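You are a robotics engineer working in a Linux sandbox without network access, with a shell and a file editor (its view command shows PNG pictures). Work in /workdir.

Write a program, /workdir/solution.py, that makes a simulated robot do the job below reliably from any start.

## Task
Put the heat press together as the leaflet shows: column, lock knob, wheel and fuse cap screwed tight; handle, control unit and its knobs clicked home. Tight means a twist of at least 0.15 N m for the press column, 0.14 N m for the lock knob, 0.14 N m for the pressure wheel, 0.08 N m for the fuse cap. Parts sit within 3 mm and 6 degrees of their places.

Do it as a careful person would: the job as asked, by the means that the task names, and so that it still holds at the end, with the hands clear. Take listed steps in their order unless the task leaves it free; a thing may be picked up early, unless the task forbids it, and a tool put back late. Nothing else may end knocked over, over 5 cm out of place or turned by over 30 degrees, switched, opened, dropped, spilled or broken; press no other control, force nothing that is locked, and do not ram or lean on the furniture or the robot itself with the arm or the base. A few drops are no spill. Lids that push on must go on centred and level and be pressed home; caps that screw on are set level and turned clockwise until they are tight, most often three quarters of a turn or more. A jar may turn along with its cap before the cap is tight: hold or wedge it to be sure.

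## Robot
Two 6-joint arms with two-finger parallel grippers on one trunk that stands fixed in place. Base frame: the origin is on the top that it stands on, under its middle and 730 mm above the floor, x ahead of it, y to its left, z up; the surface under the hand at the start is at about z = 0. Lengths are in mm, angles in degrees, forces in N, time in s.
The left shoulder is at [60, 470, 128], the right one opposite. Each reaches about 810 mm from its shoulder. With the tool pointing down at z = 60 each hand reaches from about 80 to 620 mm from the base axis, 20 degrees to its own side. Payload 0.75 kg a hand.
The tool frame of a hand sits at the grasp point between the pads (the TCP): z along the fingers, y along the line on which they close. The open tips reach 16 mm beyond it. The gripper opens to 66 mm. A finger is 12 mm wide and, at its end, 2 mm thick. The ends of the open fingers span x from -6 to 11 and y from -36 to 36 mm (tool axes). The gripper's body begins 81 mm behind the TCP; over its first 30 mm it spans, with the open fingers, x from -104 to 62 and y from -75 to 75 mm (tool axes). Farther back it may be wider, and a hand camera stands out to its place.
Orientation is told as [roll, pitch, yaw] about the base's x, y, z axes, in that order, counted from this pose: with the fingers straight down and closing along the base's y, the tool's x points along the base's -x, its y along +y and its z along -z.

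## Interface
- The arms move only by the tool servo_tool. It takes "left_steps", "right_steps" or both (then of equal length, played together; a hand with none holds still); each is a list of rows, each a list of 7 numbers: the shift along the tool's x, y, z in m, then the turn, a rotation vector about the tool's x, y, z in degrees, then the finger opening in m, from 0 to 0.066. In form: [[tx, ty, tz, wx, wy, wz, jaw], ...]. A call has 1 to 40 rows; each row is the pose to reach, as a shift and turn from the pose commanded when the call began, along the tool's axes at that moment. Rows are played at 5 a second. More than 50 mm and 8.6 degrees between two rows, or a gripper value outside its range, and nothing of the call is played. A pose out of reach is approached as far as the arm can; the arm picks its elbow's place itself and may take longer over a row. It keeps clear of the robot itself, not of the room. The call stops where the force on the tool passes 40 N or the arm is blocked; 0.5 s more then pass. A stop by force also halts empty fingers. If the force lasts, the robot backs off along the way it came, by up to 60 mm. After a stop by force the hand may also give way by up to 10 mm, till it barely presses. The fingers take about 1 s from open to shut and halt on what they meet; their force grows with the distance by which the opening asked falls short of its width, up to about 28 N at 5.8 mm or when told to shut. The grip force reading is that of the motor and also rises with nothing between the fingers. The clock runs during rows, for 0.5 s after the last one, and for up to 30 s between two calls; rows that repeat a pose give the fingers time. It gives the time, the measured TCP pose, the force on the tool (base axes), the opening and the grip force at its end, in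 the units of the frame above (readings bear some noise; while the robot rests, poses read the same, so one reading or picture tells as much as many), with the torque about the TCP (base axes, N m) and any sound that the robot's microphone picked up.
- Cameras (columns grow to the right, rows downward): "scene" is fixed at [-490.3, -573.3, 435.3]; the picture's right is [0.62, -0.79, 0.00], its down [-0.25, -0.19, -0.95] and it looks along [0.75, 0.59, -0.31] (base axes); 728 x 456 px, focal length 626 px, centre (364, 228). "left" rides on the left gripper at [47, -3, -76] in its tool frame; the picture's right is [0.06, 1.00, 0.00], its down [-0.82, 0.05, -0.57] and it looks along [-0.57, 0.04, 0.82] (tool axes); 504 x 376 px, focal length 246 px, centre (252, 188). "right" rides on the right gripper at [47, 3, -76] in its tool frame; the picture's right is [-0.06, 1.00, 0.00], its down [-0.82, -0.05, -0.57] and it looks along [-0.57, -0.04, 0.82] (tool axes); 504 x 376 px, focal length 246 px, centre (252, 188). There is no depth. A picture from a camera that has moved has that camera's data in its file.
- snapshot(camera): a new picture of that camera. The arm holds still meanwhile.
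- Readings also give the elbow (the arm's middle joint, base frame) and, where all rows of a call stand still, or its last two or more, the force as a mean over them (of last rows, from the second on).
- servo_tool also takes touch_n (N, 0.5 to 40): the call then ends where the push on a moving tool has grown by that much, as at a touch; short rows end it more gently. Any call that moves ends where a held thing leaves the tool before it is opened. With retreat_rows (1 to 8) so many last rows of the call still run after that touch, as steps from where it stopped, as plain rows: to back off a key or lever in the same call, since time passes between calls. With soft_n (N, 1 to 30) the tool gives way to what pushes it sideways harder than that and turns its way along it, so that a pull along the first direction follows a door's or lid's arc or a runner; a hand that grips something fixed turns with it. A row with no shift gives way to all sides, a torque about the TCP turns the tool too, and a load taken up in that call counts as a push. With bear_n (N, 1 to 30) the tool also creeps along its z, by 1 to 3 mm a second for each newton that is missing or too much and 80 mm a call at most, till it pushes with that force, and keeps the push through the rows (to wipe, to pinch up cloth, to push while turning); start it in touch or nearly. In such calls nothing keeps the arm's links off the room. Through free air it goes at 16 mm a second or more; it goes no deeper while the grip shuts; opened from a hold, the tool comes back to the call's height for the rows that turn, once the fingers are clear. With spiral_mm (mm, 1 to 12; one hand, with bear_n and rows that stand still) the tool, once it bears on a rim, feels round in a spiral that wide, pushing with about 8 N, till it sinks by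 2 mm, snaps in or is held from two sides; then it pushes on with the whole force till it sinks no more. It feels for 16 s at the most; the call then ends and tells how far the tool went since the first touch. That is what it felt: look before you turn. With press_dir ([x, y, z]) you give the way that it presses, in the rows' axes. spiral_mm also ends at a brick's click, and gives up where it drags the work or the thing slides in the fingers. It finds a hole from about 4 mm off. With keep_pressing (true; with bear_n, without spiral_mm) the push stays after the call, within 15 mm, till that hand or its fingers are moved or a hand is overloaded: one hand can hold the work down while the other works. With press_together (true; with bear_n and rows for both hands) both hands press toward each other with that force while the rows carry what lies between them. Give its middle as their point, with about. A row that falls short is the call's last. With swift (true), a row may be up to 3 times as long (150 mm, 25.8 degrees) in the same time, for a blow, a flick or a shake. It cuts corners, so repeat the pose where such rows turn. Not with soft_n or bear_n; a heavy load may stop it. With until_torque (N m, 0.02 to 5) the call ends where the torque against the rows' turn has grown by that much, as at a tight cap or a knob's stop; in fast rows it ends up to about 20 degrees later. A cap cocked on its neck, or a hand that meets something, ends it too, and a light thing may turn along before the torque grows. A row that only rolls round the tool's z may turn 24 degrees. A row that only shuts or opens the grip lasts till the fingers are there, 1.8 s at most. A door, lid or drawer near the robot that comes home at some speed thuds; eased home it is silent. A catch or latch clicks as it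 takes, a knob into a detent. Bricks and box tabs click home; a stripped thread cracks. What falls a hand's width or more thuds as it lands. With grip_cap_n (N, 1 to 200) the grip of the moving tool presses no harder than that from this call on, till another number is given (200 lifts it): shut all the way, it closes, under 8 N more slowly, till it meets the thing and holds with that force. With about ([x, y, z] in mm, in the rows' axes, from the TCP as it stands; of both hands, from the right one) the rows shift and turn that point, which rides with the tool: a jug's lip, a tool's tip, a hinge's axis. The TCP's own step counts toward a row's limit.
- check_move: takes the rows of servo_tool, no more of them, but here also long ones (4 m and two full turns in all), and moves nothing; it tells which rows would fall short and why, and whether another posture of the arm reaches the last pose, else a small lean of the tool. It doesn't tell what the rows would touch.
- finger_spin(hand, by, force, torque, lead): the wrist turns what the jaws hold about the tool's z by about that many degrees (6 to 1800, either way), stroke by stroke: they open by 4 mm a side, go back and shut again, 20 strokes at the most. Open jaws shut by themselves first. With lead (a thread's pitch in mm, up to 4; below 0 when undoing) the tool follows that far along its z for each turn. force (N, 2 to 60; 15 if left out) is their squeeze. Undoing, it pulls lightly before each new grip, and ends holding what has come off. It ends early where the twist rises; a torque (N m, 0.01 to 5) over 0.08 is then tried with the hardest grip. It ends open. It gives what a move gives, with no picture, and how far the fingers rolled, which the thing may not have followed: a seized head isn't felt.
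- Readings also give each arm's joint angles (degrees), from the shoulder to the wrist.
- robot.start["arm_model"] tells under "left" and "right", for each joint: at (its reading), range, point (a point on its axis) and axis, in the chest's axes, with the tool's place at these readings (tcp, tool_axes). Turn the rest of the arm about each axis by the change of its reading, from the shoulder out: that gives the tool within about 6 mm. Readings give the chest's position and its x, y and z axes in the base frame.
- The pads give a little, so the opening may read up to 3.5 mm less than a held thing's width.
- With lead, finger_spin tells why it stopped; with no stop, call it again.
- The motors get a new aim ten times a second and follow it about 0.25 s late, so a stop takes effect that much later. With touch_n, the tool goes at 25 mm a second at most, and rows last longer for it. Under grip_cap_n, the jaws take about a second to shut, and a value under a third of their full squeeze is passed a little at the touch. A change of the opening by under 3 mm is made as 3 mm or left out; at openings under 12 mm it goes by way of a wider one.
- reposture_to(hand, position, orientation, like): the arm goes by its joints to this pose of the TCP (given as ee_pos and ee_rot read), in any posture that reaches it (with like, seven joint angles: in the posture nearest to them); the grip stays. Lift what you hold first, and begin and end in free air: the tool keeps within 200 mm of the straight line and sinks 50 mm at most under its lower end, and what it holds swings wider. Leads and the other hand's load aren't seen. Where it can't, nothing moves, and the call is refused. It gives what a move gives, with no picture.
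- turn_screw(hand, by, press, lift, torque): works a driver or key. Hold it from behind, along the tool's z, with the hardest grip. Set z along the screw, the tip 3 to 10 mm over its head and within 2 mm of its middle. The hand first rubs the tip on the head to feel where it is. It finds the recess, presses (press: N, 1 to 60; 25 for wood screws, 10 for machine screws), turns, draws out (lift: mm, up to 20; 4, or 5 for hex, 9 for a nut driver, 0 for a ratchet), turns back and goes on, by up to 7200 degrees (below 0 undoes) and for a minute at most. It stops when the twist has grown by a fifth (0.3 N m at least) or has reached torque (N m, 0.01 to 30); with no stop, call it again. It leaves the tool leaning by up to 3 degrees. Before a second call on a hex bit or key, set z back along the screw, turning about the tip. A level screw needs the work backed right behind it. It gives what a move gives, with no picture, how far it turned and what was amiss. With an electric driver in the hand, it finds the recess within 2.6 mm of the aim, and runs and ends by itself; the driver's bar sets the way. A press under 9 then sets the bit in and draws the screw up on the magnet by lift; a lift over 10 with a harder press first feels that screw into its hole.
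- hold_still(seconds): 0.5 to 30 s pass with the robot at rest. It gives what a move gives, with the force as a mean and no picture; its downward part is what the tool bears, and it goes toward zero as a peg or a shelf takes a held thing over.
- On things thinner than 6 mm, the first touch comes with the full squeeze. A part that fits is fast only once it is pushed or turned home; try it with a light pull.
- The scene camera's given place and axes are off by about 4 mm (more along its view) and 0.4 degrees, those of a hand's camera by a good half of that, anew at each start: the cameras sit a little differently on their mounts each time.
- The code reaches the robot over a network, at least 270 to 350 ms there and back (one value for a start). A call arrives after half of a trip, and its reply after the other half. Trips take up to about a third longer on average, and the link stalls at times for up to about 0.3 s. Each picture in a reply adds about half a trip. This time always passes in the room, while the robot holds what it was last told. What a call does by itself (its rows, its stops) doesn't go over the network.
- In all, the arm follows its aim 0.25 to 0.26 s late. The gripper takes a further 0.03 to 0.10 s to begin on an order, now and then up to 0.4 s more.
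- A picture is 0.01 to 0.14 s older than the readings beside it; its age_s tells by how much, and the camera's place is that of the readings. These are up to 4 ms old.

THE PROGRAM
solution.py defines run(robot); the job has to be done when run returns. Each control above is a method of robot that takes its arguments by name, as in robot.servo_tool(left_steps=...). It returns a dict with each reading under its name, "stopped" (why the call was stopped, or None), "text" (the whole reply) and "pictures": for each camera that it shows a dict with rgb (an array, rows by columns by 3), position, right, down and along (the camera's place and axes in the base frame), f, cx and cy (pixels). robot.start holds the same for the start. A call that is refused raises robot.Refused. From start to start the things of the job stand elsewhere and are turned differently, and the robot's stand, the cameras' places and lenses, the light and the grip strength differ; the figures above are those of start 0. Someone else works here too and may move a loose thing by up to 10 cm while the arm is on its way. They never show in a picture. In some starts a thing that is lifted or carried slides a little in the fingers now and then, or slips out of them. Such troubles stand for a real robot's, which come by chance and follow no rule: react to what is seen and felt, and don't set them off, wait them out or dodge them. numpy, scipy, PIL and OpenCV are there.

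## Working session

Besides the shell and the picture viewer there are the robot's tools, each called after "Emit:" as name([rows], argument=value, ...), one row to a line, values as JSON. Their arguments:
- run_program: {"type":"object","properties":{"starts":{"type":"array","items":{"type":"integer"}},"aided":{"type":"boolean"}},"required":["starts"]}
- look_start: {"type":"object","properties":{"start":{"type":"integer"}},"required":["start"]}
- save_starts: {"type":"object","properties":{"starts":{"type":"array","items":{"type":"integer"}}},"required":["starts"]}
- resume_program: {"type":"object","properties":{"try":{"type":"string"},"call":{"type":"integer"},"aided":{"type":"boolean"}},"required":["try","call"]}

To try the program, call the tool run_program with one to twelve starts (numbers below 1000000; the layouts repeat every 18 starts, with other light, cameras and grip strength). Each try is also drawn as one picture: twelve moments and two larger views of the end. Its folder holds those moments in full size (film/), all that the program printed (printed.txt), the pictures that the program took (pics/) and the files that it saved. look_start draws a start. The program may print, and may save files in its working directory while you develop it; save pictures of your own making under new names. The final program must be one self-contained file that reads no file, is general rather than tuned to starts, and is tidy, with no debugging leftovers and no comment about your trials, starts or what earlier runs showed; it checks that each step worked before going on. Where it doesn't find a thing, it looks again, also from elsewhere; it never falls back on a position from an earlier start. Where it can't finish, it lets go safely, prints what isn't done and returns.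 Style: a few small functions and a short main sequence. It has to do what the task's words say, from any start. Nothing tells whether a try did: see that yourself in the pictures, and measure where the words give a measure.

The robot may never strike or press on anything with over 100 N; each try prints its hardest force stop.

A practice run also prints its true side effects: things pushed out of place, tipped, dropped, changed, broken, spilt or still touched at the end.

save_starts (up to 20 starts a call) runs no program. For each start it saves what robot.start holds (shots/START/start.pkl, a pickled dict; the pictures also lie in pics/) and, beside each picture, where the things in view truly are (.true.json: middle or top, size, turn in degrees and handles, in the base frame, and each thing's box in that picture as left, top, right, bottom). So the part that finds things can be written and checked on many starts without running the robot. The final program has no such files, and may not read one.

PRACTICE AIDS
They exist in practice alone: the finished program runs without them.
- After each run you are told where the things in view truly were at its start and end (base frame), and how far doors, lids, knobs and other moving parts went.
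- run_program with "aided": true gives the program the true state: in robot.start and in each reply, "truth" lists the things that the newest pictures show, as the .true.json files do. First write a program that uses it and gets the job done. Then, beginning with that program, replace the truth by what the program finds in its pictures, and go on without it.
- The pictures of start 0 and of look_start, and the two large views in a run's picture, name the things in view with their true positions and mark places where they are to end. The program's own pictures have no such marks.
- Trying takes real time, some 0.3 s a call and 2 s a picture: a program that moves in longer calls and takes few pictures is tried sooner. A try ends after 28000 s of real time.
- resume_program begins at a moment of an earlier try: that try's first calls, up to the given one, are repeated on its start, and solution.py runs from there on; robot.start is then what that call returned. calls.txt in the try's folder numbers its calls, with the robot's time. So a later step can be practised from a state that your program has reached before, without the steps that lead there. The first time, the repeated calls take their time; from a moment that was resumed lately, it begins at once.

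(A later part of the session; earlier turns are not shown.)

Emit:
run_program(starts=[122,123,124,125,126,127,128,129,130,131], aided=false)

```text
start 122: the program ran to its end; ended at 2727 s after 1232 calls; force stops 1, the hardest at 41 N; side effects: none; picture: runs/060_start122/film.png
truly, at the start (base frame, mm): heat press base middle [327.0, 22.0, 25.0], turned 3.0 degrees; lower platen middle [232.0, 392.0, 15.0], turned -90.0 degrees; silicone pad middle [317.0, 381.0, 11.0], turned 96.0 degrees; heater head middle [400.0, 392.0, 54.0], turned -90.0 degrees; coil spring middle [261.0, 227.0, 18.0], turned -74.0 degrees; spacer tube middle [173.0, 203.0, 40.0], turned 45.0 degrees; press arm middle [475.0, 367.0, 18.0], turned 0.0 degrees; fuse middle [385.0, -335.0, 21.0], turned -90.0 degrees; press column middle [465.0, 248.0, 73.0], turned -90.0 degrees; lock knob middle [163.0, -132.0, 12.0], turned -176.0 degrees; pressure wheel middle [245.0, -251.0, 17.0], turned 89.0 degrees; handle rod middle [460.0, -335.0, 48.0], turned -90.0 degrees; handle grip middle [47.0, -214.0, 13.0], turned -14.0 degrees; control unit middle [425.0, -175.0, 34.0], turned -90.0 degrees; heat knob middle [305.0, -137.0, 13.0], turned 96.0 degrees; time knob middle [458.0, -419.0, 8.0], turned -126.0 degrees
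truly, at the end (base frame, mm): heat press base middle [327.0, 22.0, 25.0], turned 3.0 degrees; lower platen middle [290.0, -25.0, 50.0], turned -176.0 degrees; silicone pad middle [290.0, -25.0, 62.0], turned -176.0 degrees; heater head middle [290.0, -26.0, 117.0], turned -177.0 degrees; spacer tube middle [284.0, 84.0, 85.0], turned 47.0 degrees; press arm middle [287.0, 29.0, 137.0], turned 3.0 degrees; lock knob middle [284.0, 85.0, 162.0], turned -103.0 degrees; pressure wheel middle [290.0, -26.0, 162.0], turned 92.0 degrees; handle rod middle [287.0, 29.0, 175.0], turned -41.0 degrees; handle grip middle [287.0, 29.0, 220.0], turned -117.0 degrees; control unit middle [406.0, 16.0, 43.0], turned 3.0 degrees; heat knob middle [407.0, -20.0, 69.0], turned 86.0 degrees; time knob middle [406.0, 18.0, 69.0], turned -102.0 degrees; fuse cap middle [404.0, 54.0, 67.0], turned 23.0 degrees; platen tray middle [350.0, 340.0, 10.0], turned -90.0 degrees; control tray middle [349.0, -250.0, 13.0], turned -90.0 degrees

start 123: the program ran to its end; ended at 2949 s after 1384 calls; force stops 1, the hardest at 40 N; side effects: none; picture: runs/060_start123/film.png
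truly, at the start (base frame, mm): heat press base middle [351.0, -70.0, 25.0], turned -86.0 degrees; lower platen middle [28.0, 206.0, 10.0], turned 65.0 degrees; silicone pad middle [315.0, 292.0, 11.0], turned -90.0 degrees; heater head middle [400.0, 292.0, 54.0], turned -90.0 degrees; coil spring middle [237.0, 319.0, 18.0], turned 13.0 degrees; spacer tube middle [298.0, 174.0, 45.0], turned -33.0 degrees; press arm middle [475.0, 267.0, 18.0], turned 0.0 degrees; fuse middle [385.0, -435.0, 21.0], turned -90.0 degrees; press column middle [465.0, 148.0, 73.0], turned -90.0 degrees; lock knob middle [124.0, -329.0, 12.0], turned 179.0 degrees; pressure wheel middle [12.0, -336.0, 12.0], turned 101.0 degrees; handle rod middle [460.0, -435.0, 48.0], turned -90.0 degrees; handle grip middle [69.0, -225.0, 13.0], turned -168.0 degrees; control unit middle [425.0, -275.0, 34.0], turned -90.0 degrees; heat knob middle [315.0, -270.0, 13.0], turned -90.0 degrees; fuse cap middle [350.0, -403.0, 12.0], turned -101.0 degrees
truly, at the end (base frame, mm): heat press base middle [351.0, -70.0, 25.0], turned -86.0 degrees; lower platen middle [303.0, -34.0, 50.0], turned 95.0 degrees; silicone pad middle [303.0, -33.0, 62.0], turned -85.0 degrees; heater head middle [303.0, -34.0, 117.0], turned -86.0 degrees; coil spring middle [303.0, -34.0, 111.0], turned 2.0 degrees; spacer tube middle [413.0, -26.0, 85.0], turned 168.0 degrees; press arm middle [358.0, -30.0, 137.0], turned -86.0 degrees; press column middle [413.0, -26.0, 99.0], turned -100.0 degrees; lock knob middle [413.0, -26.0, 162.0], turned -27.0 degrees; pressure wheel middle [303.0, -34.0, 162.0], turned -58.0 degrees; handle rod middle [358.0, -30.0, 175.0], turned -39.0 degrees; handle grip middle [358.0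, -30.0, 220.0], turned -18.0 degrees; control unit middle [346.0, -149.0, 42.0], turned -86.0 degrees; heat knob middle [310.0, -152.0, 68.0], turned -131.0 degrees; time knob middle [348.0, -149.0, 68.0], turned 175.0 degrees; fuse cap middle [384.0, -147.0, 66.0], turned -83.0 degrees

start 124: the program ran to its end; ended at 2842 s after 1456 calls; force stops 0; side effects: none; picture: runs/060_start124/film.png
truly, at the start (base frame, mm): heat press base middle [281.0, -12.0, 25.0], turned -155.0 degrees; lower platen middle [232.0, 342.0, 15.0], turned -90.0 degrees; silicone pad middle [63.0, 246.0, 6.0], turned -137.0 degrees; heater head middle [355.0, 319.0, 54.0], turned 156.0 degrees; spacer tube middle [296.0, 227.0, 45.0], turned 17.0 degrees; press arm middle [475.0, 317.0, 18.0], turned 0.0 degrees; fuse middle [385.0, -385.0, 21.0], turned -90.0 degrees; press column middle [465.0, 198.0, 73.0], turned -90.0 degrees; lock knob middle [68.0, -338.0, 12.0], turned 76.0 degrees; pressure wheel middle [268.0, -414.0, 17.0], turned -57.0 degrees; handle rod middle [460.0, -385.0, 48.0], turned -90.0 degrees; handle grip middle [59.0, -258.0, 13.0], turned -137.0 degrees; control unit middle [425.0, -225.0, 34.0], turned -90.0 degrees; heat knob middle [315.0, -220.0, 13.0], turned -90.0 degrees; time knob middle [358.0, -330.0, 13.0], turned 28.0 degrees; control tray middle [350.0, -300.0, 13.0], turned -90.0 degrees
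truly, at the end (base frame, mm): heat press base middle [281.0, -12.0, 25.0], turned -156.0 degrees; lower platen middle [299.0, 45.0, 50.0], turned 25.0 degrees; silicone pad middle [298.0, 44.0, 62.0], turned 25.0 degrees; heater head middle [299.0, 46.0, 117.0], turned -156.0 degrees; coil spring middle [300.0, 46.0, 111.0], turned -99.0 degrees; spacer tube middle [344.0, -55.0, 85.0], turned 16.0 degrees; press arm middle [322.0, -4.0, 137.0], turned -156.0 degrees; fuse middle [385.0, -385.0, 21.0], turned -90.0 degrees; lock knob middle [344.0, -55.0, 162.0], turned -144.0 degrees; pressure wheel middle [299.0, 46.0, 162.0], turned -169.0 degrees; handle rod middle [322.0, -4.0, 175.0], turned -46.0 degrees; handle grip middle [322.0, -4.0, 220.0], turned -8.0 degrees; control unit middle [217.0, -55.0, 47.0], turned 114.0 degrees; heat knob middle [315.0, -220.0, 13.0], turned -90.0 degrees; time knob middle [358.0, -330.0, 13.0], turned 28.0 degrees; fuse cap middle [205.0, -461.0, 7.0], turned -130.0 degrees
Gave up: neither hand can take the control unit to its place. Not fitted: control unit, fuse, time knob, heat knob, fuse cap.

start 125: the program ran to its end; ended at 3084 s after 1705 calls; force stops 1, the hardest at 40 N; side effects: none; picture: runs/060_start125/film.png
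truly, at the start (base frame, mm): heat press base middle [362.0, 66.0, 25.0], turned 8.0 degrees; lower platen middle [232.0, 392.0, 15.0], turned -90.0 degrees; silicone pad middle [315.0, 392.0, 11.0], turned -90.0 degrees; heater head middle [392.0, 345.0, 54.0], turned -102.0 degrees; press arm middle [475.0, 367.0, 18.0], turned 0.0 degrees; fuse middle [385.0, -335.0, 21.0], turned -90.0 degrees; press column middle [465.0, 248.0, 73.0], turned -90.0 degrees; lock knob middle [176.0, -169.0, 14.0], turned -152.0 degrees; pressure wheel middle [161.0, -293.0, 12.0], turned 136.0 degrees; handle rod middle [460.0, -335.0, 48.0], turned -90.0 degrees; handle grip middle [245.0, -299.0, 18.0], turned -11.0 degrees; control unit middle [425.0, -175.0, 34.0], turned -90.0 degrees; heat knob middle [341.0, -148.0, 13.0], turned 99.0 degrees; time knob middle [415.0, -317.0, 13.0], turned 58.0 degrees; fuse cap middle [311.0, -289.0, 12.0], turned 1.0 degrees; control tray middle [350.0, -250.0, 13.0], turned -90.0 degrees
truly, at the end (base frame, mm): heat press base middle [362.0, 66.0, 25.0], turned 8.0 degrees; lower platen middle [330.0, 16.0, 50.0], turned 9.0 degrees; silicone pad middle [330.0, 16.0, 62.0], turned -171.0 degrees; heater head middle [330.0, 16.0, 117.0], turned -172.0 degrees; spacer tube middle [313.0, 125.0, 85.0], turned -118.0 degrees; press arm middle [321.0, 70.0, 137.0], turned 8.0 degrees; press column middle [313.0, 125.0, 99.0], turned -110.0 degrees; lock knob middle [313.0, 125.0, 162.0], turned -87.0 degrees; pressure wheel middle [330.0, 16.0, 162.0], turned 8.0 degrees; handle rod middle [321.0, 70.0, 175.0], turned -35.0 degrees; handle grip middle [321.0, 70.0, 220.0], turned -104.0 degrees; control unit middle [441.0, 68.0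, 42.0], turned 8.0 degrees; heat knob middle [447.0, 32.0, 68.0], turned 97.0 degrees; time knob middle [441.0, 70.0, 68.0], turned -34.0 degrees; fuse cap middle [436.0, 105.0, 66.0], turned 72.0 degrees; platen tray middle [350.0, 340.0, 10.0], turned -90.0 degrees

start 126: the program ran to its end; ended at 2830 s after 1387 calls; force stops 2, the hardest at 44 N; side effects: none; picture: runs/060_start126/film.png
truly, at the start (base frame, mm): heat press base middle [263.0, 98.0, 25.0], turned 10.0 degrees; lower platen middle [231.0, 440.0, 15.0], turned -90.0 degrees; silicone pad middle [314.0, 439.0, 11.0], turned -90.0 degrees; heater head middle [399.0, 438.0, 54.0], turned -90.0 degrees; coil spring middle [69.0, 317.0, 13.0], turned 160.0 degrees; spacer tube middle [139.0, 312.0, 40.0], turned -3.0 degrees; press arm middle [474.0, 413.0, 18.0], turned 0.0 degrees; fuse middle [385.0, -285.0, 21.0], turned -90.0 degrees; press column middle [463.0, 294.0, 73.0], turned -90.0 degrees; lock knob middle [146.0, -72.0, 12.0], turned 87.0 degrees; pressure wheel middle [50.0, -141.0, 12.0], turned -143.0 degrees; handle rod middle [460.0, -285.0, 48.0], turned -90.0 degrees; handle grip middle [115.0, -136.0, 13.0], turned 176.0 degrees; control unit middle [425.0, -125.0, 34.0], turned -90.0 degrees; heat knob middle [305.0, -85.0, 13.0], turned 140.0 degrees; time knob middle [383.0, -355.0, 8.0], turned -79.0 degrees
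truly, at the end (base frame, mm): heat press base middle [263.0, 98.0, 25.0], turned 10.0 degrees; lower platen middle [232.0, 47.0, 50.0], turned 11.0 degrees; heater head middle [231.0, 47.0, 117.0], turned -171.0 degrees; spacer tube middle [213.0, 155.0, 85.0], turned 21.0 degrees; press arm middle [222.0, 101.0, 137.0], turned 9.0 degrees; lock knob middle [213.0, 155.0, 162.0], turned 21.0 degrees; pressure wheel middle [231.0, 47.0, 162.0], turned 152.0 degrees; handle rod middle [222.0, 101.0, 175.0], turned -52.0 degrees; handle grip middle [222.0, 100.0, 220.0], turned 17.0 degrees; control unit middle [342.0, 101.0, 42.0], turned 10.0 degrees; heat knob middle [348.0, 66.0, 68.0], turned 137.0 degrees; time knob middle [341.0, 103.0, 68.0], turned 114.0 degrees; fuse cap middle [335.0, 139.0, 66.0], turned 123.0 degrees; platen tray middle [348.0, 387.0, 10.0], turned -90.0 degrees; control tray middle [350.0, -200.0, 13.0], turned -90.0 degrees

start 127: the program ran to its end; ended at 2807 s after 1281 calls; force stops 3, the hardest at 42 N; side effects: none; picture: runs/060_start127/film.png
truly, at the start (base frame, mm): heat press base middle [341.0, 156.0, 25.0], turned 171.0 degrees; lower platen middle [232.0, 492.0, 15.0], turned -90.0 degrees; silicone pad middle [315.0, 492.0, 11.0], turned -90.0 degrees; heater head middle [400.0, 492.0, 54.0], turned -90.0 degrees; coil spring middle [273.0, 333.0, 18.0], turned -172.0 degrees; spacer tube middle [224.0, 369.0, 45.0], turned 98.0 degrees; press arm middle [475.0, 467.0, 18.0], turned 0.0 degrees; fuse middle [385.0, -235.0, 21.0], turned -90.0 degrees; press column middle [465.0, 348.0, 73.0], turned -90.0 degrees; lock knob middle [232.0, -220.0, 17.0], turned 75.0 degrees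; pressure wheel middle [110.0, -244.0, 12.0], turned -7.0 degrees; handle rod middle [460.0, -235.0, 48.0], turned -90.0 degrees; handle grip middle [83.0, -60.0, 13.0], turned -151.0 degrees; control unit middle [405.0, -75.0, 34.0], turned -114.0 degrees; heat knob middle [290.0, -72.0, 13.0], turned 104.0 degrees; time knob middle [436.0, -154.0, 13.0], turned -68.0 degrees
truly, at the end (base frame, mm): heat press base middle [341.0, 156.0, 25.0], turned 171.0 degrees; lower platen middle [387.0, 194.0, 50.0], turned 172.0 degrees; silicone pad middle [387.0, 193.0, 62.0], turned 172.0 degrees; heater head middle [387.0, 193.0, 117.0], turned 171.0 degrees; coil spring middle [388.0, 194.0, 111.0], turned -112.0 degrees; spacer tube middle [370.0, 85.0, 85.0], turned 75.0 degrees; press arm middle [379.0, 139.0, 137.0], turned 171.0 degrees; lock knob middle [370.0, 85.0, 162.0], turned -89.0 degrees; pressure wheel middle [387.0, 193.0, 162.0], turned 59.0 degrees; handle rod middle [379.0, 139.0, 175.0], turned -169.0 degrees; handle grip middle [379.0, 139.0, 220.0], turned -137.0 degrees; control unit middle [265.0, 178.0, 42.0], turned 171.0 degrees; heat knob middle [271.0, 214.0, 68.0], turned 105.0 degrees; time knob middle [265.0, 176.0, 68.0], turned 74.0 degrees; fuse cap middle [259.0, 140.0, 66.0], turned -38.0 degrees; platen tray middle [350.0, 440.0, 10.0], turned -90.0 degrees

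start 128: the program ran to its end; ended at 2702 s after 1304 calls; force stops 2, the hardest at 41 N; side effects: none; picture: runs/060_start128/film.png
truly, at the start (base frame, mm): heat press base middle [315.0, 45.0, 25.0], turned 18.0 degrees; lower platen middle [232.0, 392.0, 15.0], turned -90.0 degrees; silicone pad middle [315.0, 392.0, 11.0], turned -90.0 degrees; heater head middle [400.0, 392.0, 54.0], turned -90.0 degrees; coil spring middle [327.0, 255.0, 18.0], turned 46.0 degrees; spacer tube middle [147.0, 320.0, 40.0], turned -4.0 degrees; press arm middle [475.0, 367.0, 18.0], turned 0.0 degrees; fuse middle [385.0, -335.0, 21.0], turned -90.0 degrees; press column middle [465.0, 248.0, 73.0], turned -90.0 degrees; lock knob middle [212.0, -136.0, 17.0], turned -63.0 degrees; pressure wheel middle [129.0, -199.0, 12.0], turned -149.0 degrees; handle grip middle [276.0, -322.0, 18.0], turned -78.0 degrees; control unit middle [425.0, -175.0, 34.0], turned -90.0 degrees; heat knob middle [315.0, -170.0, 13.0], turned -90.0 degrees; fuse cap middle [286.0, -420.0, 7.0], turned 5.0 degrees; control tray middle [350.0, -250.0, 13.0], turned -90.0 degrees
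truly, at the end (base frame, mm): heat press base middle [315.0, 45.0, 25.0], turned 18.0 degrees; lower platen middle [291.0, -10.0, 50.0], turned 19.0 degrees; silicone pad middle [291.0, -10.0, 62.0], turned 19.0 degrees; heater head middle [290.0, -11.0, 117.0], turned -163.0 degrees; spacer tube middle [257.0, 94.0, 85.0], turned 29.0 degrees; press arm middle [273.0, 42.0, 137.0], turned 17.0 degrees; lock knob middle [257.0, 94.0, 162.0], turned -160.0 degrees; pressure wheel middle [290.0, -11.0, 162.0], turned 80.0 degrees; handle rod middle [273.0, 41.0, 175.0], turned -43.0 degrees; handle grip middle [274.0, 41.0, 220.0], turned -118.0 degrees; control unit middle [392.0, 60.0, 42.0], turned 18.0 degrees; heat knob middle [403.0, 25.0, 68.0], turned -61.0 degrees; time knob middle [392.0, 61.0, 68.0], turned -129.0 degrees; fuse cap middle [381.0, 96.0, 66.0], turned 23.0 degrees; platen tray middle [350.0, 340.0, 10.0], turned -90.0 degrees; control tray middle [349.0, -250.0, 13.0], turned -90.0 degrees

start 129: the program ran to its end; ended at 2666 s after 1304 calls; force stops 1, the hardest at 40 N; side effects: none; picture: runs/060_start129/film.png
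truly, at the start (base frame, mm): heat press base middle [333.0, 125.0, 25.0], turned -86.0 degrees; lower platen middle [161.0, 317.0, 10.0], turned 100.0 degrees; silicone pad middle [311.0, 505.0, 11.0], turned -89.0 degrees; heater head middle [396.0, 507.0, 54.0], turned -89.0 degrees; coil spring middle [230.0, 343.0, 18.0], turned -138.0 degrees; spacer tube middle [290.0, 406.0, 45.0], turned 146.0 degrees; press arm middle [471.0, 483.0, 18.0], turned 1.0 degrees; fuse middle [385.0, -235.0, 21.0], turned -90.0 degrees; press column middle [464.0, 364.0, 73.0], turned -89.0 degrees; lock knob middle [70.0, -248.0, 12.0], turned 123.0 degrees; pressure wheel middle [264.0, -217.0, 17.0], turned 56.0 degrees; handle rod middle [460.0, -235.0, 48.0], turned -90.0 degrees; handle grip middle [61.0, -74.0, 13.0], turned -139.0 degrees; control unit middle [425.0, -75.0, 34.0], turned -90.0 degrees; heat knob middle [315.0, -70.0, 13.0], turned -90.0 degrees; time knob middle [457.0, -311.0, 8.0], turned -97.0 degrees
truly, at the end (base frame, mm): heat press base middle [333.0, 125.0, 25.0], turned -86.0 degrees; lower platen middle [285.0, 161.0, 50.0], turned 94.0 degrees; heater head middle [285.0, 161.0, 117.0], turned -87.0 degrees; spacer tube middle [395.0, 169.0, 85.0], turned 137.0 degrees; press arm middle [340.0, 165.0, 137.0], turned -86.0 degrees; lock knob middle [395.0, 169.0, 162.0], turned 175.0 degrees; pressure wheel middle [285.0, 161.0, 162.0], turned 74.0 degrees; handle rod middle [340.0, 165.0, 175.0], turned 49.0 degrees; handle grip middle [340.0, 165.0, 220.0], turned 115.0 degrees; control unit middle [329.0, 46.0, 42.0], turned -86.0 degrees; heat knob middle [293.0, 43.0, 68.0], turned -120.0 degrees; time knob middle [331.0, 46.0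, 68.0], turned -52.0 degrees; fuse cap middle [367.0, 49.0, 66.0], turned 74.0 degrees; platen tray middle [347.0, 454.0, 10.0], turned -89.0 degrees; control tray middle [349.0, -151.0, 13.0], turned -90.0 degrees

start 130: the program ran to its end; ended at 3117 s after 1445 calls; force stops 1, the hardest at 40 N; side effects: none; picture: runs/060_start130/film.png
truly, at the start (base frame, mm): heat press base middle [366.0, 93.0, 25.0], turned -172.0 degrees; lower platen middle [235.0, 441.0, 15.0], turned -90.0 degrees; silicone pad middle [315.0, 341.0, 11.0], turned 94.0 degrees; heater head middle [365.0, 480.0, 54.0], turned 3.0 degrees; coil spring middle [122.0, 289.0, 13.0], turned -40.0 degrees; spacer tube middle [145.0, 310.0, 17.0], turned -118.0 degrees; press arm middle [478.0, 417.0, 18.0], turned 0.0 degrees; fuse middle [385.0, -285.0, 21.0], turned -90.0 degrees; press column middle [474.0, 297.0, 73.0], turned -90.0 degrees; lock knob middle [135.0, -127.0, 12.0], turned -63.0 degrees; pressure wheel middle [104.0, -323.0, 12.0], turned 87.0 degrees; handle grip middle [136.0, -46.0, 13.0], turned -157.0 degrees; control unit middle [425.0, -125.0, 34.0], turned -90.0 degrees; heat knob middle [292.0, -114.0, 13.0], turned -11.0 degrees; time knob middle [302.0, -365.0, 8.0], turned 99.0 degrees; fuse cap middle [436.0, -181.0, 12.0], turned -73.0 degrees
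truly, at the end (base frame, mm): heat press base middle [366.0, 93.0, 25.0], turned -172.0 degrees; lower platen middle [399.0, 143.0, 50.0], turned 9.0 degrees; silicone pad middle [399.0, 142.0, 62.0], turned -171.0 degrees; heater head middle [400.0, 143.0, 117.0], turned 8.0 degrees; coil spring middle [400.0, 143.0, 111.0], turned -18.0 degrees; spacer tube middle [415.0, 34.0, 85.0], turned -102.0 degrees; press arm middle [407.0, 88.0, 137.0], turned -172.0 degrees; press column middle [415.0, 34.0, 99.0], turned -129.0 degrees; lock knob middle [415.0, 34.0, 162.0], turned 2.0 degrees; pressure wheel middle [400.0, 143.0, 162.0], turned 154.0 degrees; handle rod middle [407.0, 88.0, 175.0], turned 173.0 degrees; handle grip middle [407.0, 89.0, 220.0], turned 162.0 degrees; control unit middle [288.0, 92.0, 42.0], turned -172.0 degrees; heat knob middle [283.0, 128.0, 68.0], turned 3.0 degrees; time knob middle [288.0, 90.0, 68.0], turned 151.0 degrees; fuse cap middle [293.0, 54.0, 66.0], turned -51.0 degrees

start 131: the program ran to its end; ended at 2811 s after 1283 calls; force stops 3, the hardest at 40 N; side effects: none; picture: runs/060_start131/film.png
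truly, at the start (base frame, mm): heat press base middle [294.0, 35.0, 25.0], turned 161.0 degrees; lower platen middle [232.0, 392.0, 15.0], turned -90.0 degrees; silicone pad middle [293.0, 273.0, 11.0], turned 12.0 degrees; heater head middle [400.0, 392.0, 54.0], turned -90.0 degrees; coil spring middle [107.0, 220.0, 13.0], turned 77.0 degrees; spacer tube middle [144.0, 365.0, 40.0], turned 158.0 degrees; press arm middle [475.0, 367.0, 18.0], turned 0.0 degrees; fuse middle [385.0, -335.0, 21.0], turned -90.0 degrees; press column middle [465.0, 248.0, 73.0], turned -90.0 degrees; lock knob middle [233.0, -181.0, 17.0], turned -2.0 degrees; pressure wheel middle [96.0, -145.0, 12.0], turned 168.0 degrees; handle rod middle [460.0, -335.0, 48.0], turned -90.0 degrees; handle grip middle [165.0, -360.0, 13.0], turned 40.0 degrees; control unit middle [425.0, -175.0, 34.0], turned -90.0 degrees; heat knob middle [315.0, -170.0, 13.0], turned -90.0 degrees; time knob middle [544.0, -382.0, 8.0], turned -115.0 degrees
truly, at the end (base frame, mm): heat press base middle [295.0, 35.0, 25.0], turned 161.0 degrees; lower platen middle [347.0, 65.0, 50.0], turned -19.0 degrees; silicone pad middle [347.0, 64.0, 62.0], turned -19.0 degrees; heater head middle [347.0, 64.0, 117.0], turned 160.0 degrees; coil spring middle [347.0, 64.0, 111.0], turned 118.0 degrees; spacer tube middle [312.0, -39.0, 85.0], turned -26.0 degrees; press arm middle [329.0, 13.0, 137.0], turned 161.0 degrees; lock knob middle [311.0, -39.0, 162.0], turned -20.0 degrees; pressure wheel middle [347.0, 64.0, 162.0], turned -2.0 degrees; handle rod middle [329.0, 13.0, 175.0], turned -48.0 degrees; handle grip middle [329.0, 13.0, 220.0], turned -118.0 degrees; control unit middle [224.0, 71.0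, 42.0], turned 161.0 degrees; heat knob middle [236.0, 105.0, 68.0], turned -65.0 degrees; time knob middle [223.0, 69.0, 68.0], turned -43.0 degrees; fuse cap middle [211.0, 35.0, 66.0], turned 82.0 degrees; platen tray middle [350.0, 340.0, 10.0], turned -90.0 degrees
```

```bash
cd /workdir
lst(){ ls $1/*.png | awk -F/ '{split($NF,a,"_"); print a[1]+0, $0}' | sort -n | awk '{print $2}'; }
python3 dev/mont.py -o view/a.png -c 8 -s .6 --crop 100,0,420,280 $(lst runs/060_start122/pics | tail -56)
lst runs/060_start124/pics | awk -F/ '{printf "%s ", $NF}' | sed 's/.png//g' | tr ' ' '\n' | tail -175 | tr '\n' ' '
grep -h -o 'control unit middle[^;]*' /dev/null; tail -130 runs/060_start122/calls.txt | awk '{printf "%s@%s%s ", $1,$2,substr($4,1,2)}'
```

```text
443_left 445_left 457_left 459_left 460_left 468_left 470_left 472_left 474_left 476_left 480_left 483_right 486_right 488_right 491_right 497_right 500_right 502_right 512_right 516_left 591_left 593_left 596_right 598_right 603_right 612_right 615_right 617_right 634_right 636_right 753_right 755_right 757_right 760_left 762_left 767_left 778_left 780_left 784_right 786_right 788_right 794_right 797_right 799_right 816_right 835_right 838_left 841_right 843_right 897_right 903_right 906_right 909_right 930_right 933_left 936_right 938_right 940_right 945_right 948_right 950_right 958_right 960_right 999_left 1001_left 1003_left 1005_left 1007_left 1009_left 1012_right 1014_right 1017_right 1019_right 1021_right 1023_right 1025_right 1027_right 1065_left 1067_left 1069_left 1071_left 1073_left 1075_left 1078_right 1080_right 1082_right 1085_right 1087_right 1089_right 1091_right 1093_right 1131_left 1133_left 1135_left 1137_left 1139_left 1141_left 1144_right 1146_right 1148_right 1150_right 1152_right 1154_right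 1157_right 1159_right 1197_left 1199_left 1201_left 1203_left 1205_left 1207_left 1210_right 1212_right 1214_right 1216_right 1218_right 1220_right 1222_right 1224_right 1263_left 1265_left 1267_left 1269_left 1271_left 1273_left 1276_right 1278_right 1280_right 1282_right 1284_right 1286_right 1288_right 1290_right 1329_left 1331_left 1333_left 1335_left 1337_left 1339_left 1342_right 1344_right 1346_right 1348_right 1350_right 1352_right 1354_right 1356_right 1394_left 1396_left 1398_left 1400_left 1402_left 1404_left 1407_right 1409_right 1412_right 1414_right 1416_right 1418_right 1420_right 1422_right 1460_left 1462_left 1464_left 1466_left 1468_left 1470_left 1473_right 1475_right 1477_right 1479_right 1481_right 1483_right 1485_right 1487_right 1103@2436.8se 1104@2438.6se 1105@2440.7se 1106@2441.0sn 1107@2443.0se 1108@2445.5se 1109@2445.8sn 1110@2449.3se 1111@2449.6sn 1112@2451.1re 1113@2453.3se 1114@2455.2se 1115@2457.0se 1116@2458.8se 1117@2460.7se 1118@2463.7se 1119@2465.2se 1120@2467.5se 1121@2469.3se 1122@2471.2se 1123@2473.0se 1124@2474.8se 1125@2476.7se 1126@2478.5se 1127@2480.4se 1128@2482.2se 1129@2484.0se 1130@2485.7se 1131@2487.5se 1132@2489.5se 1133@2494.4se 1134@2499.4se 1135@2499.8sn 1136@2505.5se 1137@2510.0se 1138@2510.4sn 1139@2514.7se 1140@2515.1sn 1141@2517.6se 1142@2517.9sn 1143@2519.6ch 1144@2519.9ch 1145@2520.2ch 1146@2525.2se 1147@2525.5sn 1148@2526.8re 1149@2529.0se 1150@2531.5se 1151@2533.3se 1152@2535.2se 1153@2535.5sn 1154@2537.5se 1155@2539.9se 1156@2540.3sn 1157@2545.5se 1158@2545.8sn 1159@2547.3re 1160@2549.5se 1161@2551.4se 1162@2553.3se 1163@2555.1se 1164@2557.8se 1165@2559.2se 1166@2560.6se 1167@2562.1se 1168@2564.1se 1169@2565.9se 1170@2568.0se 1171@2573.3se 1172@2577.8se 1173@2578.2sn 1174@2580.8se 1175@2581.1sn 1176@2588.5se 1177@2589.5re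 1178@2592.2se 1179@2594.6se 1180@2596.4se 1181@2598.9se 1182@2601.3se 1183@2603.8se 1184@2606.2se 1185@2608.7se 1186@2610.8se 1187@2612.6se 1188@2620.6se 1189@2622.5se 1190@2624.6se 1191@2626.0se 1192@2627.9se 1193@2630.3se 1194@2632.7se 1195@2635.2se 1196@2637.6se 1197@2640.1se 1198@2642.2se 1199@2644.0se 1200@2652.2se 1201@2654.0se 1202@2656.1se 1203@2657.9se 1204@2660.3se 1205@2662.8se 1206@2665.2se 1207@2667.7se 1208@2670.1se 1209@2672.2se 1210@2674.0se 1211@2682.1se 1212@2683.9se 1213@2686.0se 1214@2687.4se 1215@2689.3se 1216@2690.8se 1217@2692.2se 1218@2693.7se 1219@2695.5se 1220@2697.6se 1221@2699.8se 1222@2700.1sn 1223@2704.7se 1224@2705.0sn 1225@2710.0se 1226@2714.1se 1227@2714.6sn 1228@2717.3se 1229@2717.6sn 1230@2719.8se 1231@2722.2se 1232@2726.6se 
```

View /workdir/view/a.png

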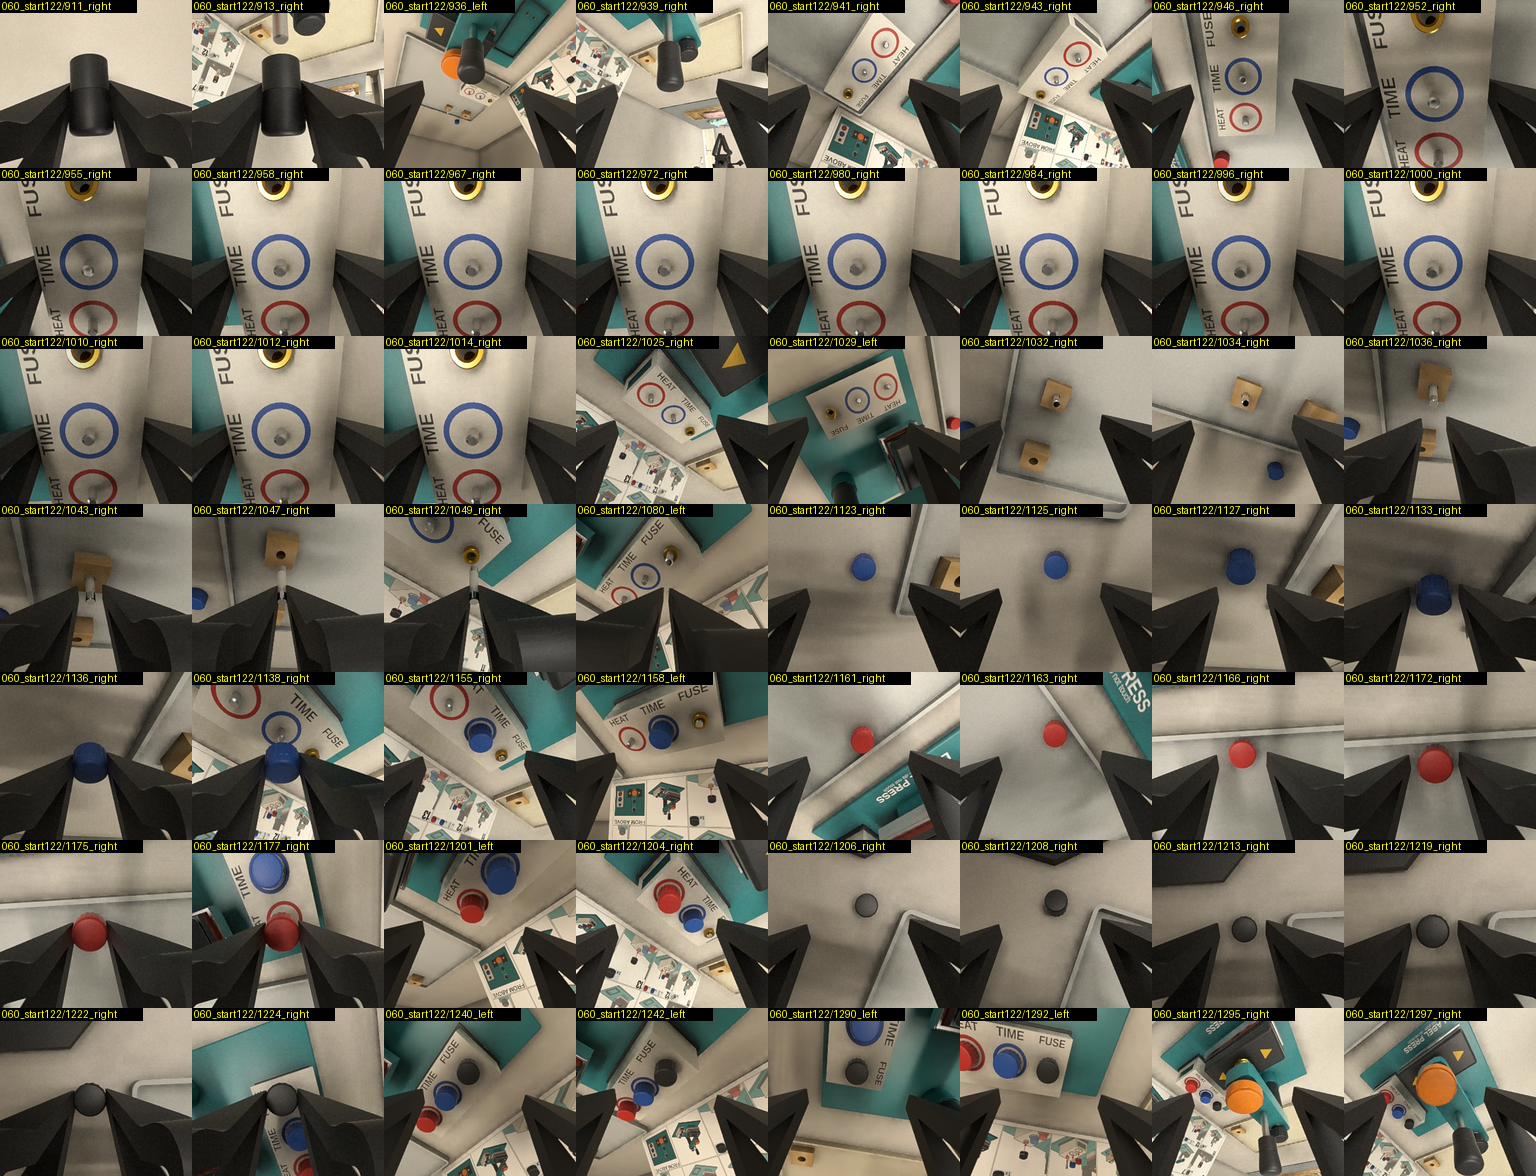

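View /workdir/runs/060_start124/film.png

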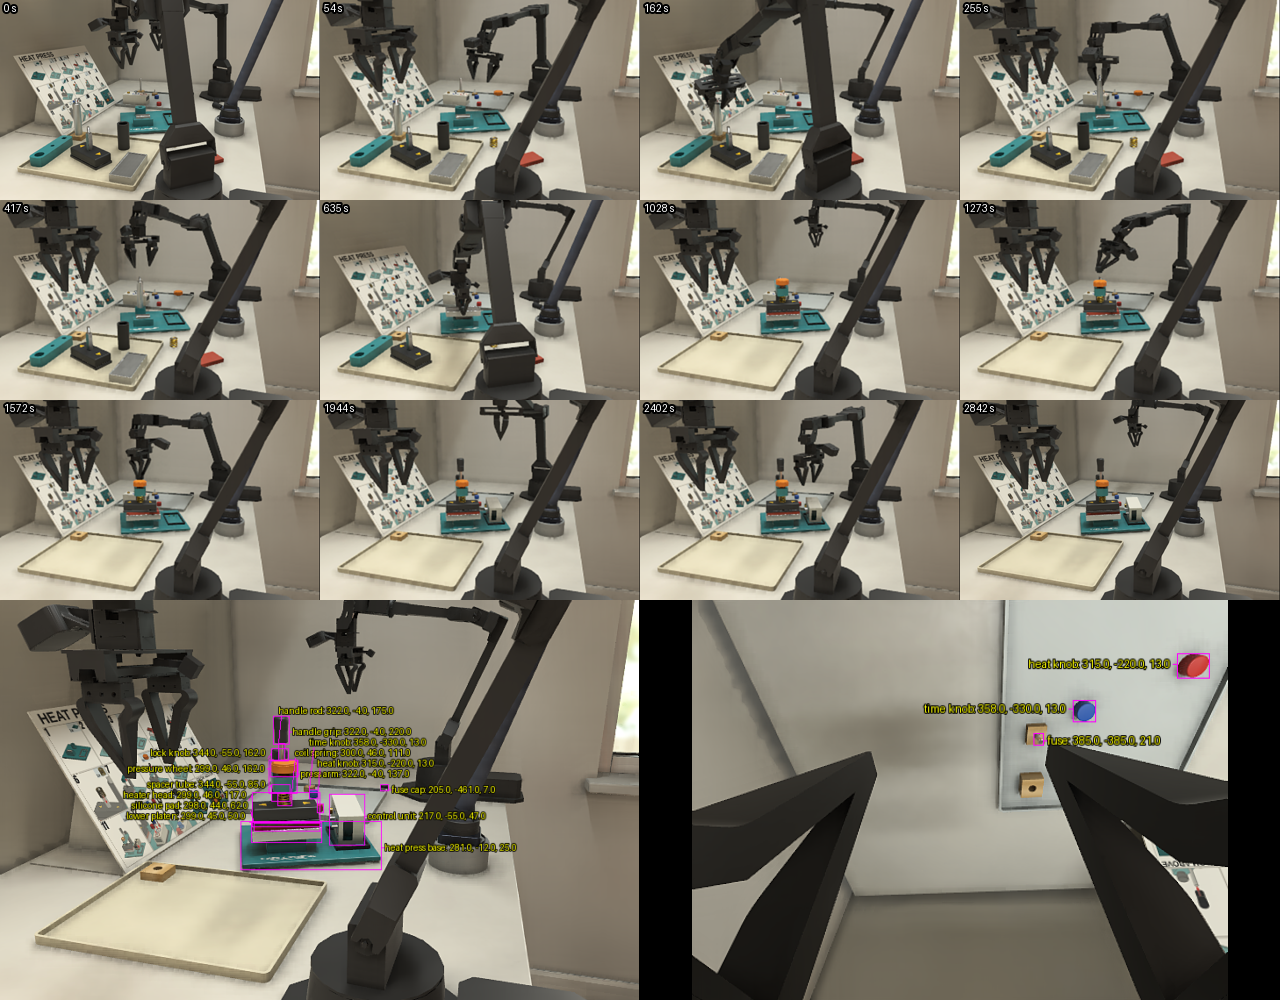

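```bash
cd /workdir; P=runs/060_start124/pics; python3 dev/mont.py -o view/a.png -c 5 -s .6 $P/{841_right,843_right,897_right,903_right,906_right,909_right,930_right,933_left,936_right,938_right,940_right,945_right,948_right,950_right,958_right,960_right,1025_right,1027_right,1091_right,1093_right}.png; grep -n -E "snapshot" runs/060_start124/calls.txt | awk -F: '{print $2}' | awk '$1>770 && $1<960{printf "%s@%s ", $1,$2}'; echo; for f in runs/054_*/out.txt; do echo $f; sed -n '/##### control unit/,$p' $f | grep -E 'heard|#####|press |home ' | cut -c1-110 | sed 's/^ *//' | awk '{printf "%s | ", $0}' | sed 's/servo_tool t=[0-9.]*//g; s/cost [0-9]* lean [0-9]* True//g' | cut -c1-900; echo; done
```

```text
776@1763.6 779@1773.1 782@1782.2 784@1789.8 838@1819.5 844@1830.0 847@1834.8 849@1844.1 870@1886.7 873@1896.3 876@1904.9 878@1907.6 880@1918.5 885@1927.9 888@1932.6 890@1940.0 897@1959.1 899@1963.9 938@2018.3 940@2021.4 942@2025.0 944@2028.1 946@2031.6 948@2034.8 951@2042.2 953@2045.3 955@2048.9 957@2052.0 959@2055.5 
runs/054_start82/out.txt
##### control unit right cost 91 lean 0 [175.   0.   0.] | ##### control unit right cost 95 lean 0 [175.   0.   0.] | ##### control unit left  | [1360 ] heard: snap | ##### fuse right  | press left lean 0 | home False 1.0094472424432155 | ##### time knob right cost 85 lean 0 [175.   0.   0.] | ##### time knob left  | [1527 ] heard: snap | ##### heat knob left  | press left lean 0 | [1595 ] heard: snap | home True 1.6375541644776064 | ##### fuse cap right  | [1651 ] heard: pop | press left lean 10 | [1699 ] heard: snap | home True -0.14829971362112815 | 1707 see press arm q0.84 n104 d[ 0.1 -0.7 -0.   0.   0.1 -0.7] | 1710 see press arm q0.87 n124 d[ 0.6  1.2 -0.3 -0.  -0.   0.1] | 

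runs/054_start83/out.txt
##### control unit right cost 117 lean 0 [175.   0.   0.] | ##### control unit left  | press left lean 10 | [1006 ] heard: snap | home True 1.154203170353881 | ##### fuse right  | press left lean 10 | home False 18.556322311493858 | press left lean 10 | home False 13.868517345853704 | press left lean 10 | home False 1.3342930400299053 | ##### time knob right  | press left lean 10 | [1233 ] heard: snap | home True 2.5025762694927067 | ##### heat knob right  | [1269 ] heard: snap / stopped in row 4 (right hand): the force on the tool passed its li | ##### fuse cap right  | 1360 see press arm q0.75 n91 d[-0.6  0.1  0.5  0.  -0.  -0.1] | 1362 see press arm q0.88 n76 d[-0.6  0.3  0.  -0.  -0.1 -0. ] | 

runs/054_start84/out.txt
##### control unit right  | [1029 ] heard: snap | ##### fuse right  | press right lean 0 | home False 0.7522975580604054 | ##### time knob right  | [1147 ] heard: snap | ##### heat knob right  | [1185 ] heard: snap | ##### fuse cap right  | 1272 see press arm q0.79 n62 d[-0.1 -0.4  0.1 -0.   0.  -0.2] | 1275 see press arm q0.73 n85 d[-0.2 -0.3  0.3 -0.1 -0.1 -0.2] | 1292 see press arm q0.86 n62 d[-0.3 -0.4  0.4 -0.  -0.   0. ] | 1295 see press arm q0.82 n88 d[-0.3 -0.1  0.2 -0.1 -0.1 -0. ] | 

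runs/054_start85/out.txt
##### control unit right cost 98 lean 0 [145.  75.   0.] | ##### control unit left  | [996 ] heard: snap | ##### fuse right  | press left lean 0 | home False 0.5538002080888447 | ##### time knob right  | [1105 ] heard: snap | ##### heat knob right  | [1143 ] heard: snap | ##### fuse cap right  | 1234 see press arm q0.64 n21 d[-0.  -0.1 -0.   0.  -0.  -0. ] | 1237 see press arm q0.76 n90 d[-0.5 -0.   0.2  0.  -0.   0.1] | 

runs/054_start86/out.txt
##### control unit right  | [827 ] heard: snap | ##### fuse right  | press left lean 0 | home False 0.9126471205966737 | ##### time knob right  | [950 ] heard: snap | ##### heat knob right  | [993 ] heard: snap | ##### fuse cap right  | 1079 see press arm q0.60 n76 d[ 0.  -0.1 -0.2 -0.1  0.  -0.1] | 1081 see press arm q0.85 n90 d[-0.6  0.1  0.2  0.  -0.  -0. ] | 1102 see press arm q0.63 n78 d[ 0.1  0.2 -0.1 -0.   0.   0. ] | 1104 see press arm q0.89 n90 d[-0.5  0.3  0.3  0.  -0.1 -0. ] | 

runs/054_start87/out.txt
##### control unit right  | [1087 ] heard: snap | ##### fuse right  | press right lean 0 | home False 1.4609204563470684 | ##### time knob right  | [1205 ] heard: snap | ##### heat knob right  | [1237 ] heard: snap | ##### fuse cap right  | 1321 see press arm q0.76 n73 d[ 0.1  0.3 -0.1  0.   0.   0.4] | 1323 see press arm q0.82 n70 d[-0.2 -0.4  0.4 -0.  -0.   0. ] | 

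runs/054_start90/out.txt
##### control unit right cost 100 lean 0 [ 145. -105.    0.] | ##### control unit right cost 138 lean 0 [ 265.   -150.      5.87] | ##### control unit left  | ##### control unit left  | press left lean 0 | [1174 ] heard: snap | home True 0.45986039482849606 | ##### fuse right  | press left lean 0 | home False 20.2983595934014 | press left lean 0 | home False 0.9700379890986568 | ##### time knob right  | [1314 ] heard: snap | ##### heat knob right  | [1357 ] heard: snap | [1358 ] heard: pop | press left lean 0 | [1377 ] heard: snap | home True 1.870022693244465 | ##### fuse cap right  | 1472 see press arm q0.63 n18 d[ 0.  0.  0. -0.  0. -0.] | 1474 see press arm q0.80 n59 d[0.1 0.2 0.1 0.  0.  0.1] | 

runs/054_start91/out.txt
##### control unit right  | press left lean 0 | [970 ] heard: snap | home True 0.022831362621090534 | ##### fuse right  | press left lean 0 | home False 14.437928386004288 | press left lean 0 | home False 1.2161110298856244 | ##### time knob right  | [1139 ] heard: snap | ##### heat knob left  | [1204 ] heard: snap | ##### fuse cap right  | 1291 see press arm q0.87 n45 d[-0.   0.2  0.  -0.   0.  -0.1] | 1293 see press arm q0.73 n55 d[-0.2 -0.2  0.2 -0.   0.  -0. ] | 1316 see press arm q0.86 n77 d[-0.   0.1 -0.4 -0.   0.   0.1] | 1318 see press arm q0.64 n13 d[0.  0.  0.1 0.  0.  0. ] | 

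runs/054_start92/out.txt
##### control unit right cost 90 lean 0 [145. -75.   0.] | ##### control unit right cost 125 lean 30 [100. 135.   0.] | ##### control unit left  | [1263 ] heard: snap | ##### fuse right  | press left lean 0 | home False 17.58286908336561 | press left lean 0 | home False 1.243286098797725 | ##### time knob right  | [1404 ] heard: snap | ##### heat knob right  | [1444 ] heard: snap / stopped in row 5 (right hand): the force on the tool passed its li | ##### fuse cap right  | 1539 see press arm q0.90 n57 d[ 0.2  0.   0.5 -0.   0.  -0. ] | 1542 see press arm q0.84 n63 d[-0.3  0.2  0.2  0.  -0.1 -0.1] | 1557 see press arm q0.77 n63 d[-0.4  0.4  0.2  0.  -0.   0. ] | 1560 see press arm q0.92 n59 d[ 0.2  0.2  0.4 -0.   0.   0.1] | 

runs/054_start93/out.txt
##### control unit right  | [1021 ] heard: snap / stopped in row 4 (right hand): the force on the tool passed its li | ##### fuse right  | press left lean 0 | home False 0.7123151228753102 | ##### time knob right  | [1156 ] heard: snap | ##### heat knob right  | [1192 ] heard: snap | ##### fuse cap right  | 1285 see press arm q0.89 n36 d[-0.1  0.2  0.1 -0.  -0.  -0.1] | 1287 see press arm q0.65 n16 d[-0.  0.  0. -0.  0. -0.] | 1310 see press arm q0.77 n69 d[ 0.2 -0.2 -0.1 -0.  -0.  -0.2] | 1312 see press arm q0.96 n51 d[-0.1 -0.1  0.1 -0.  -0.   0. ] | 
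```

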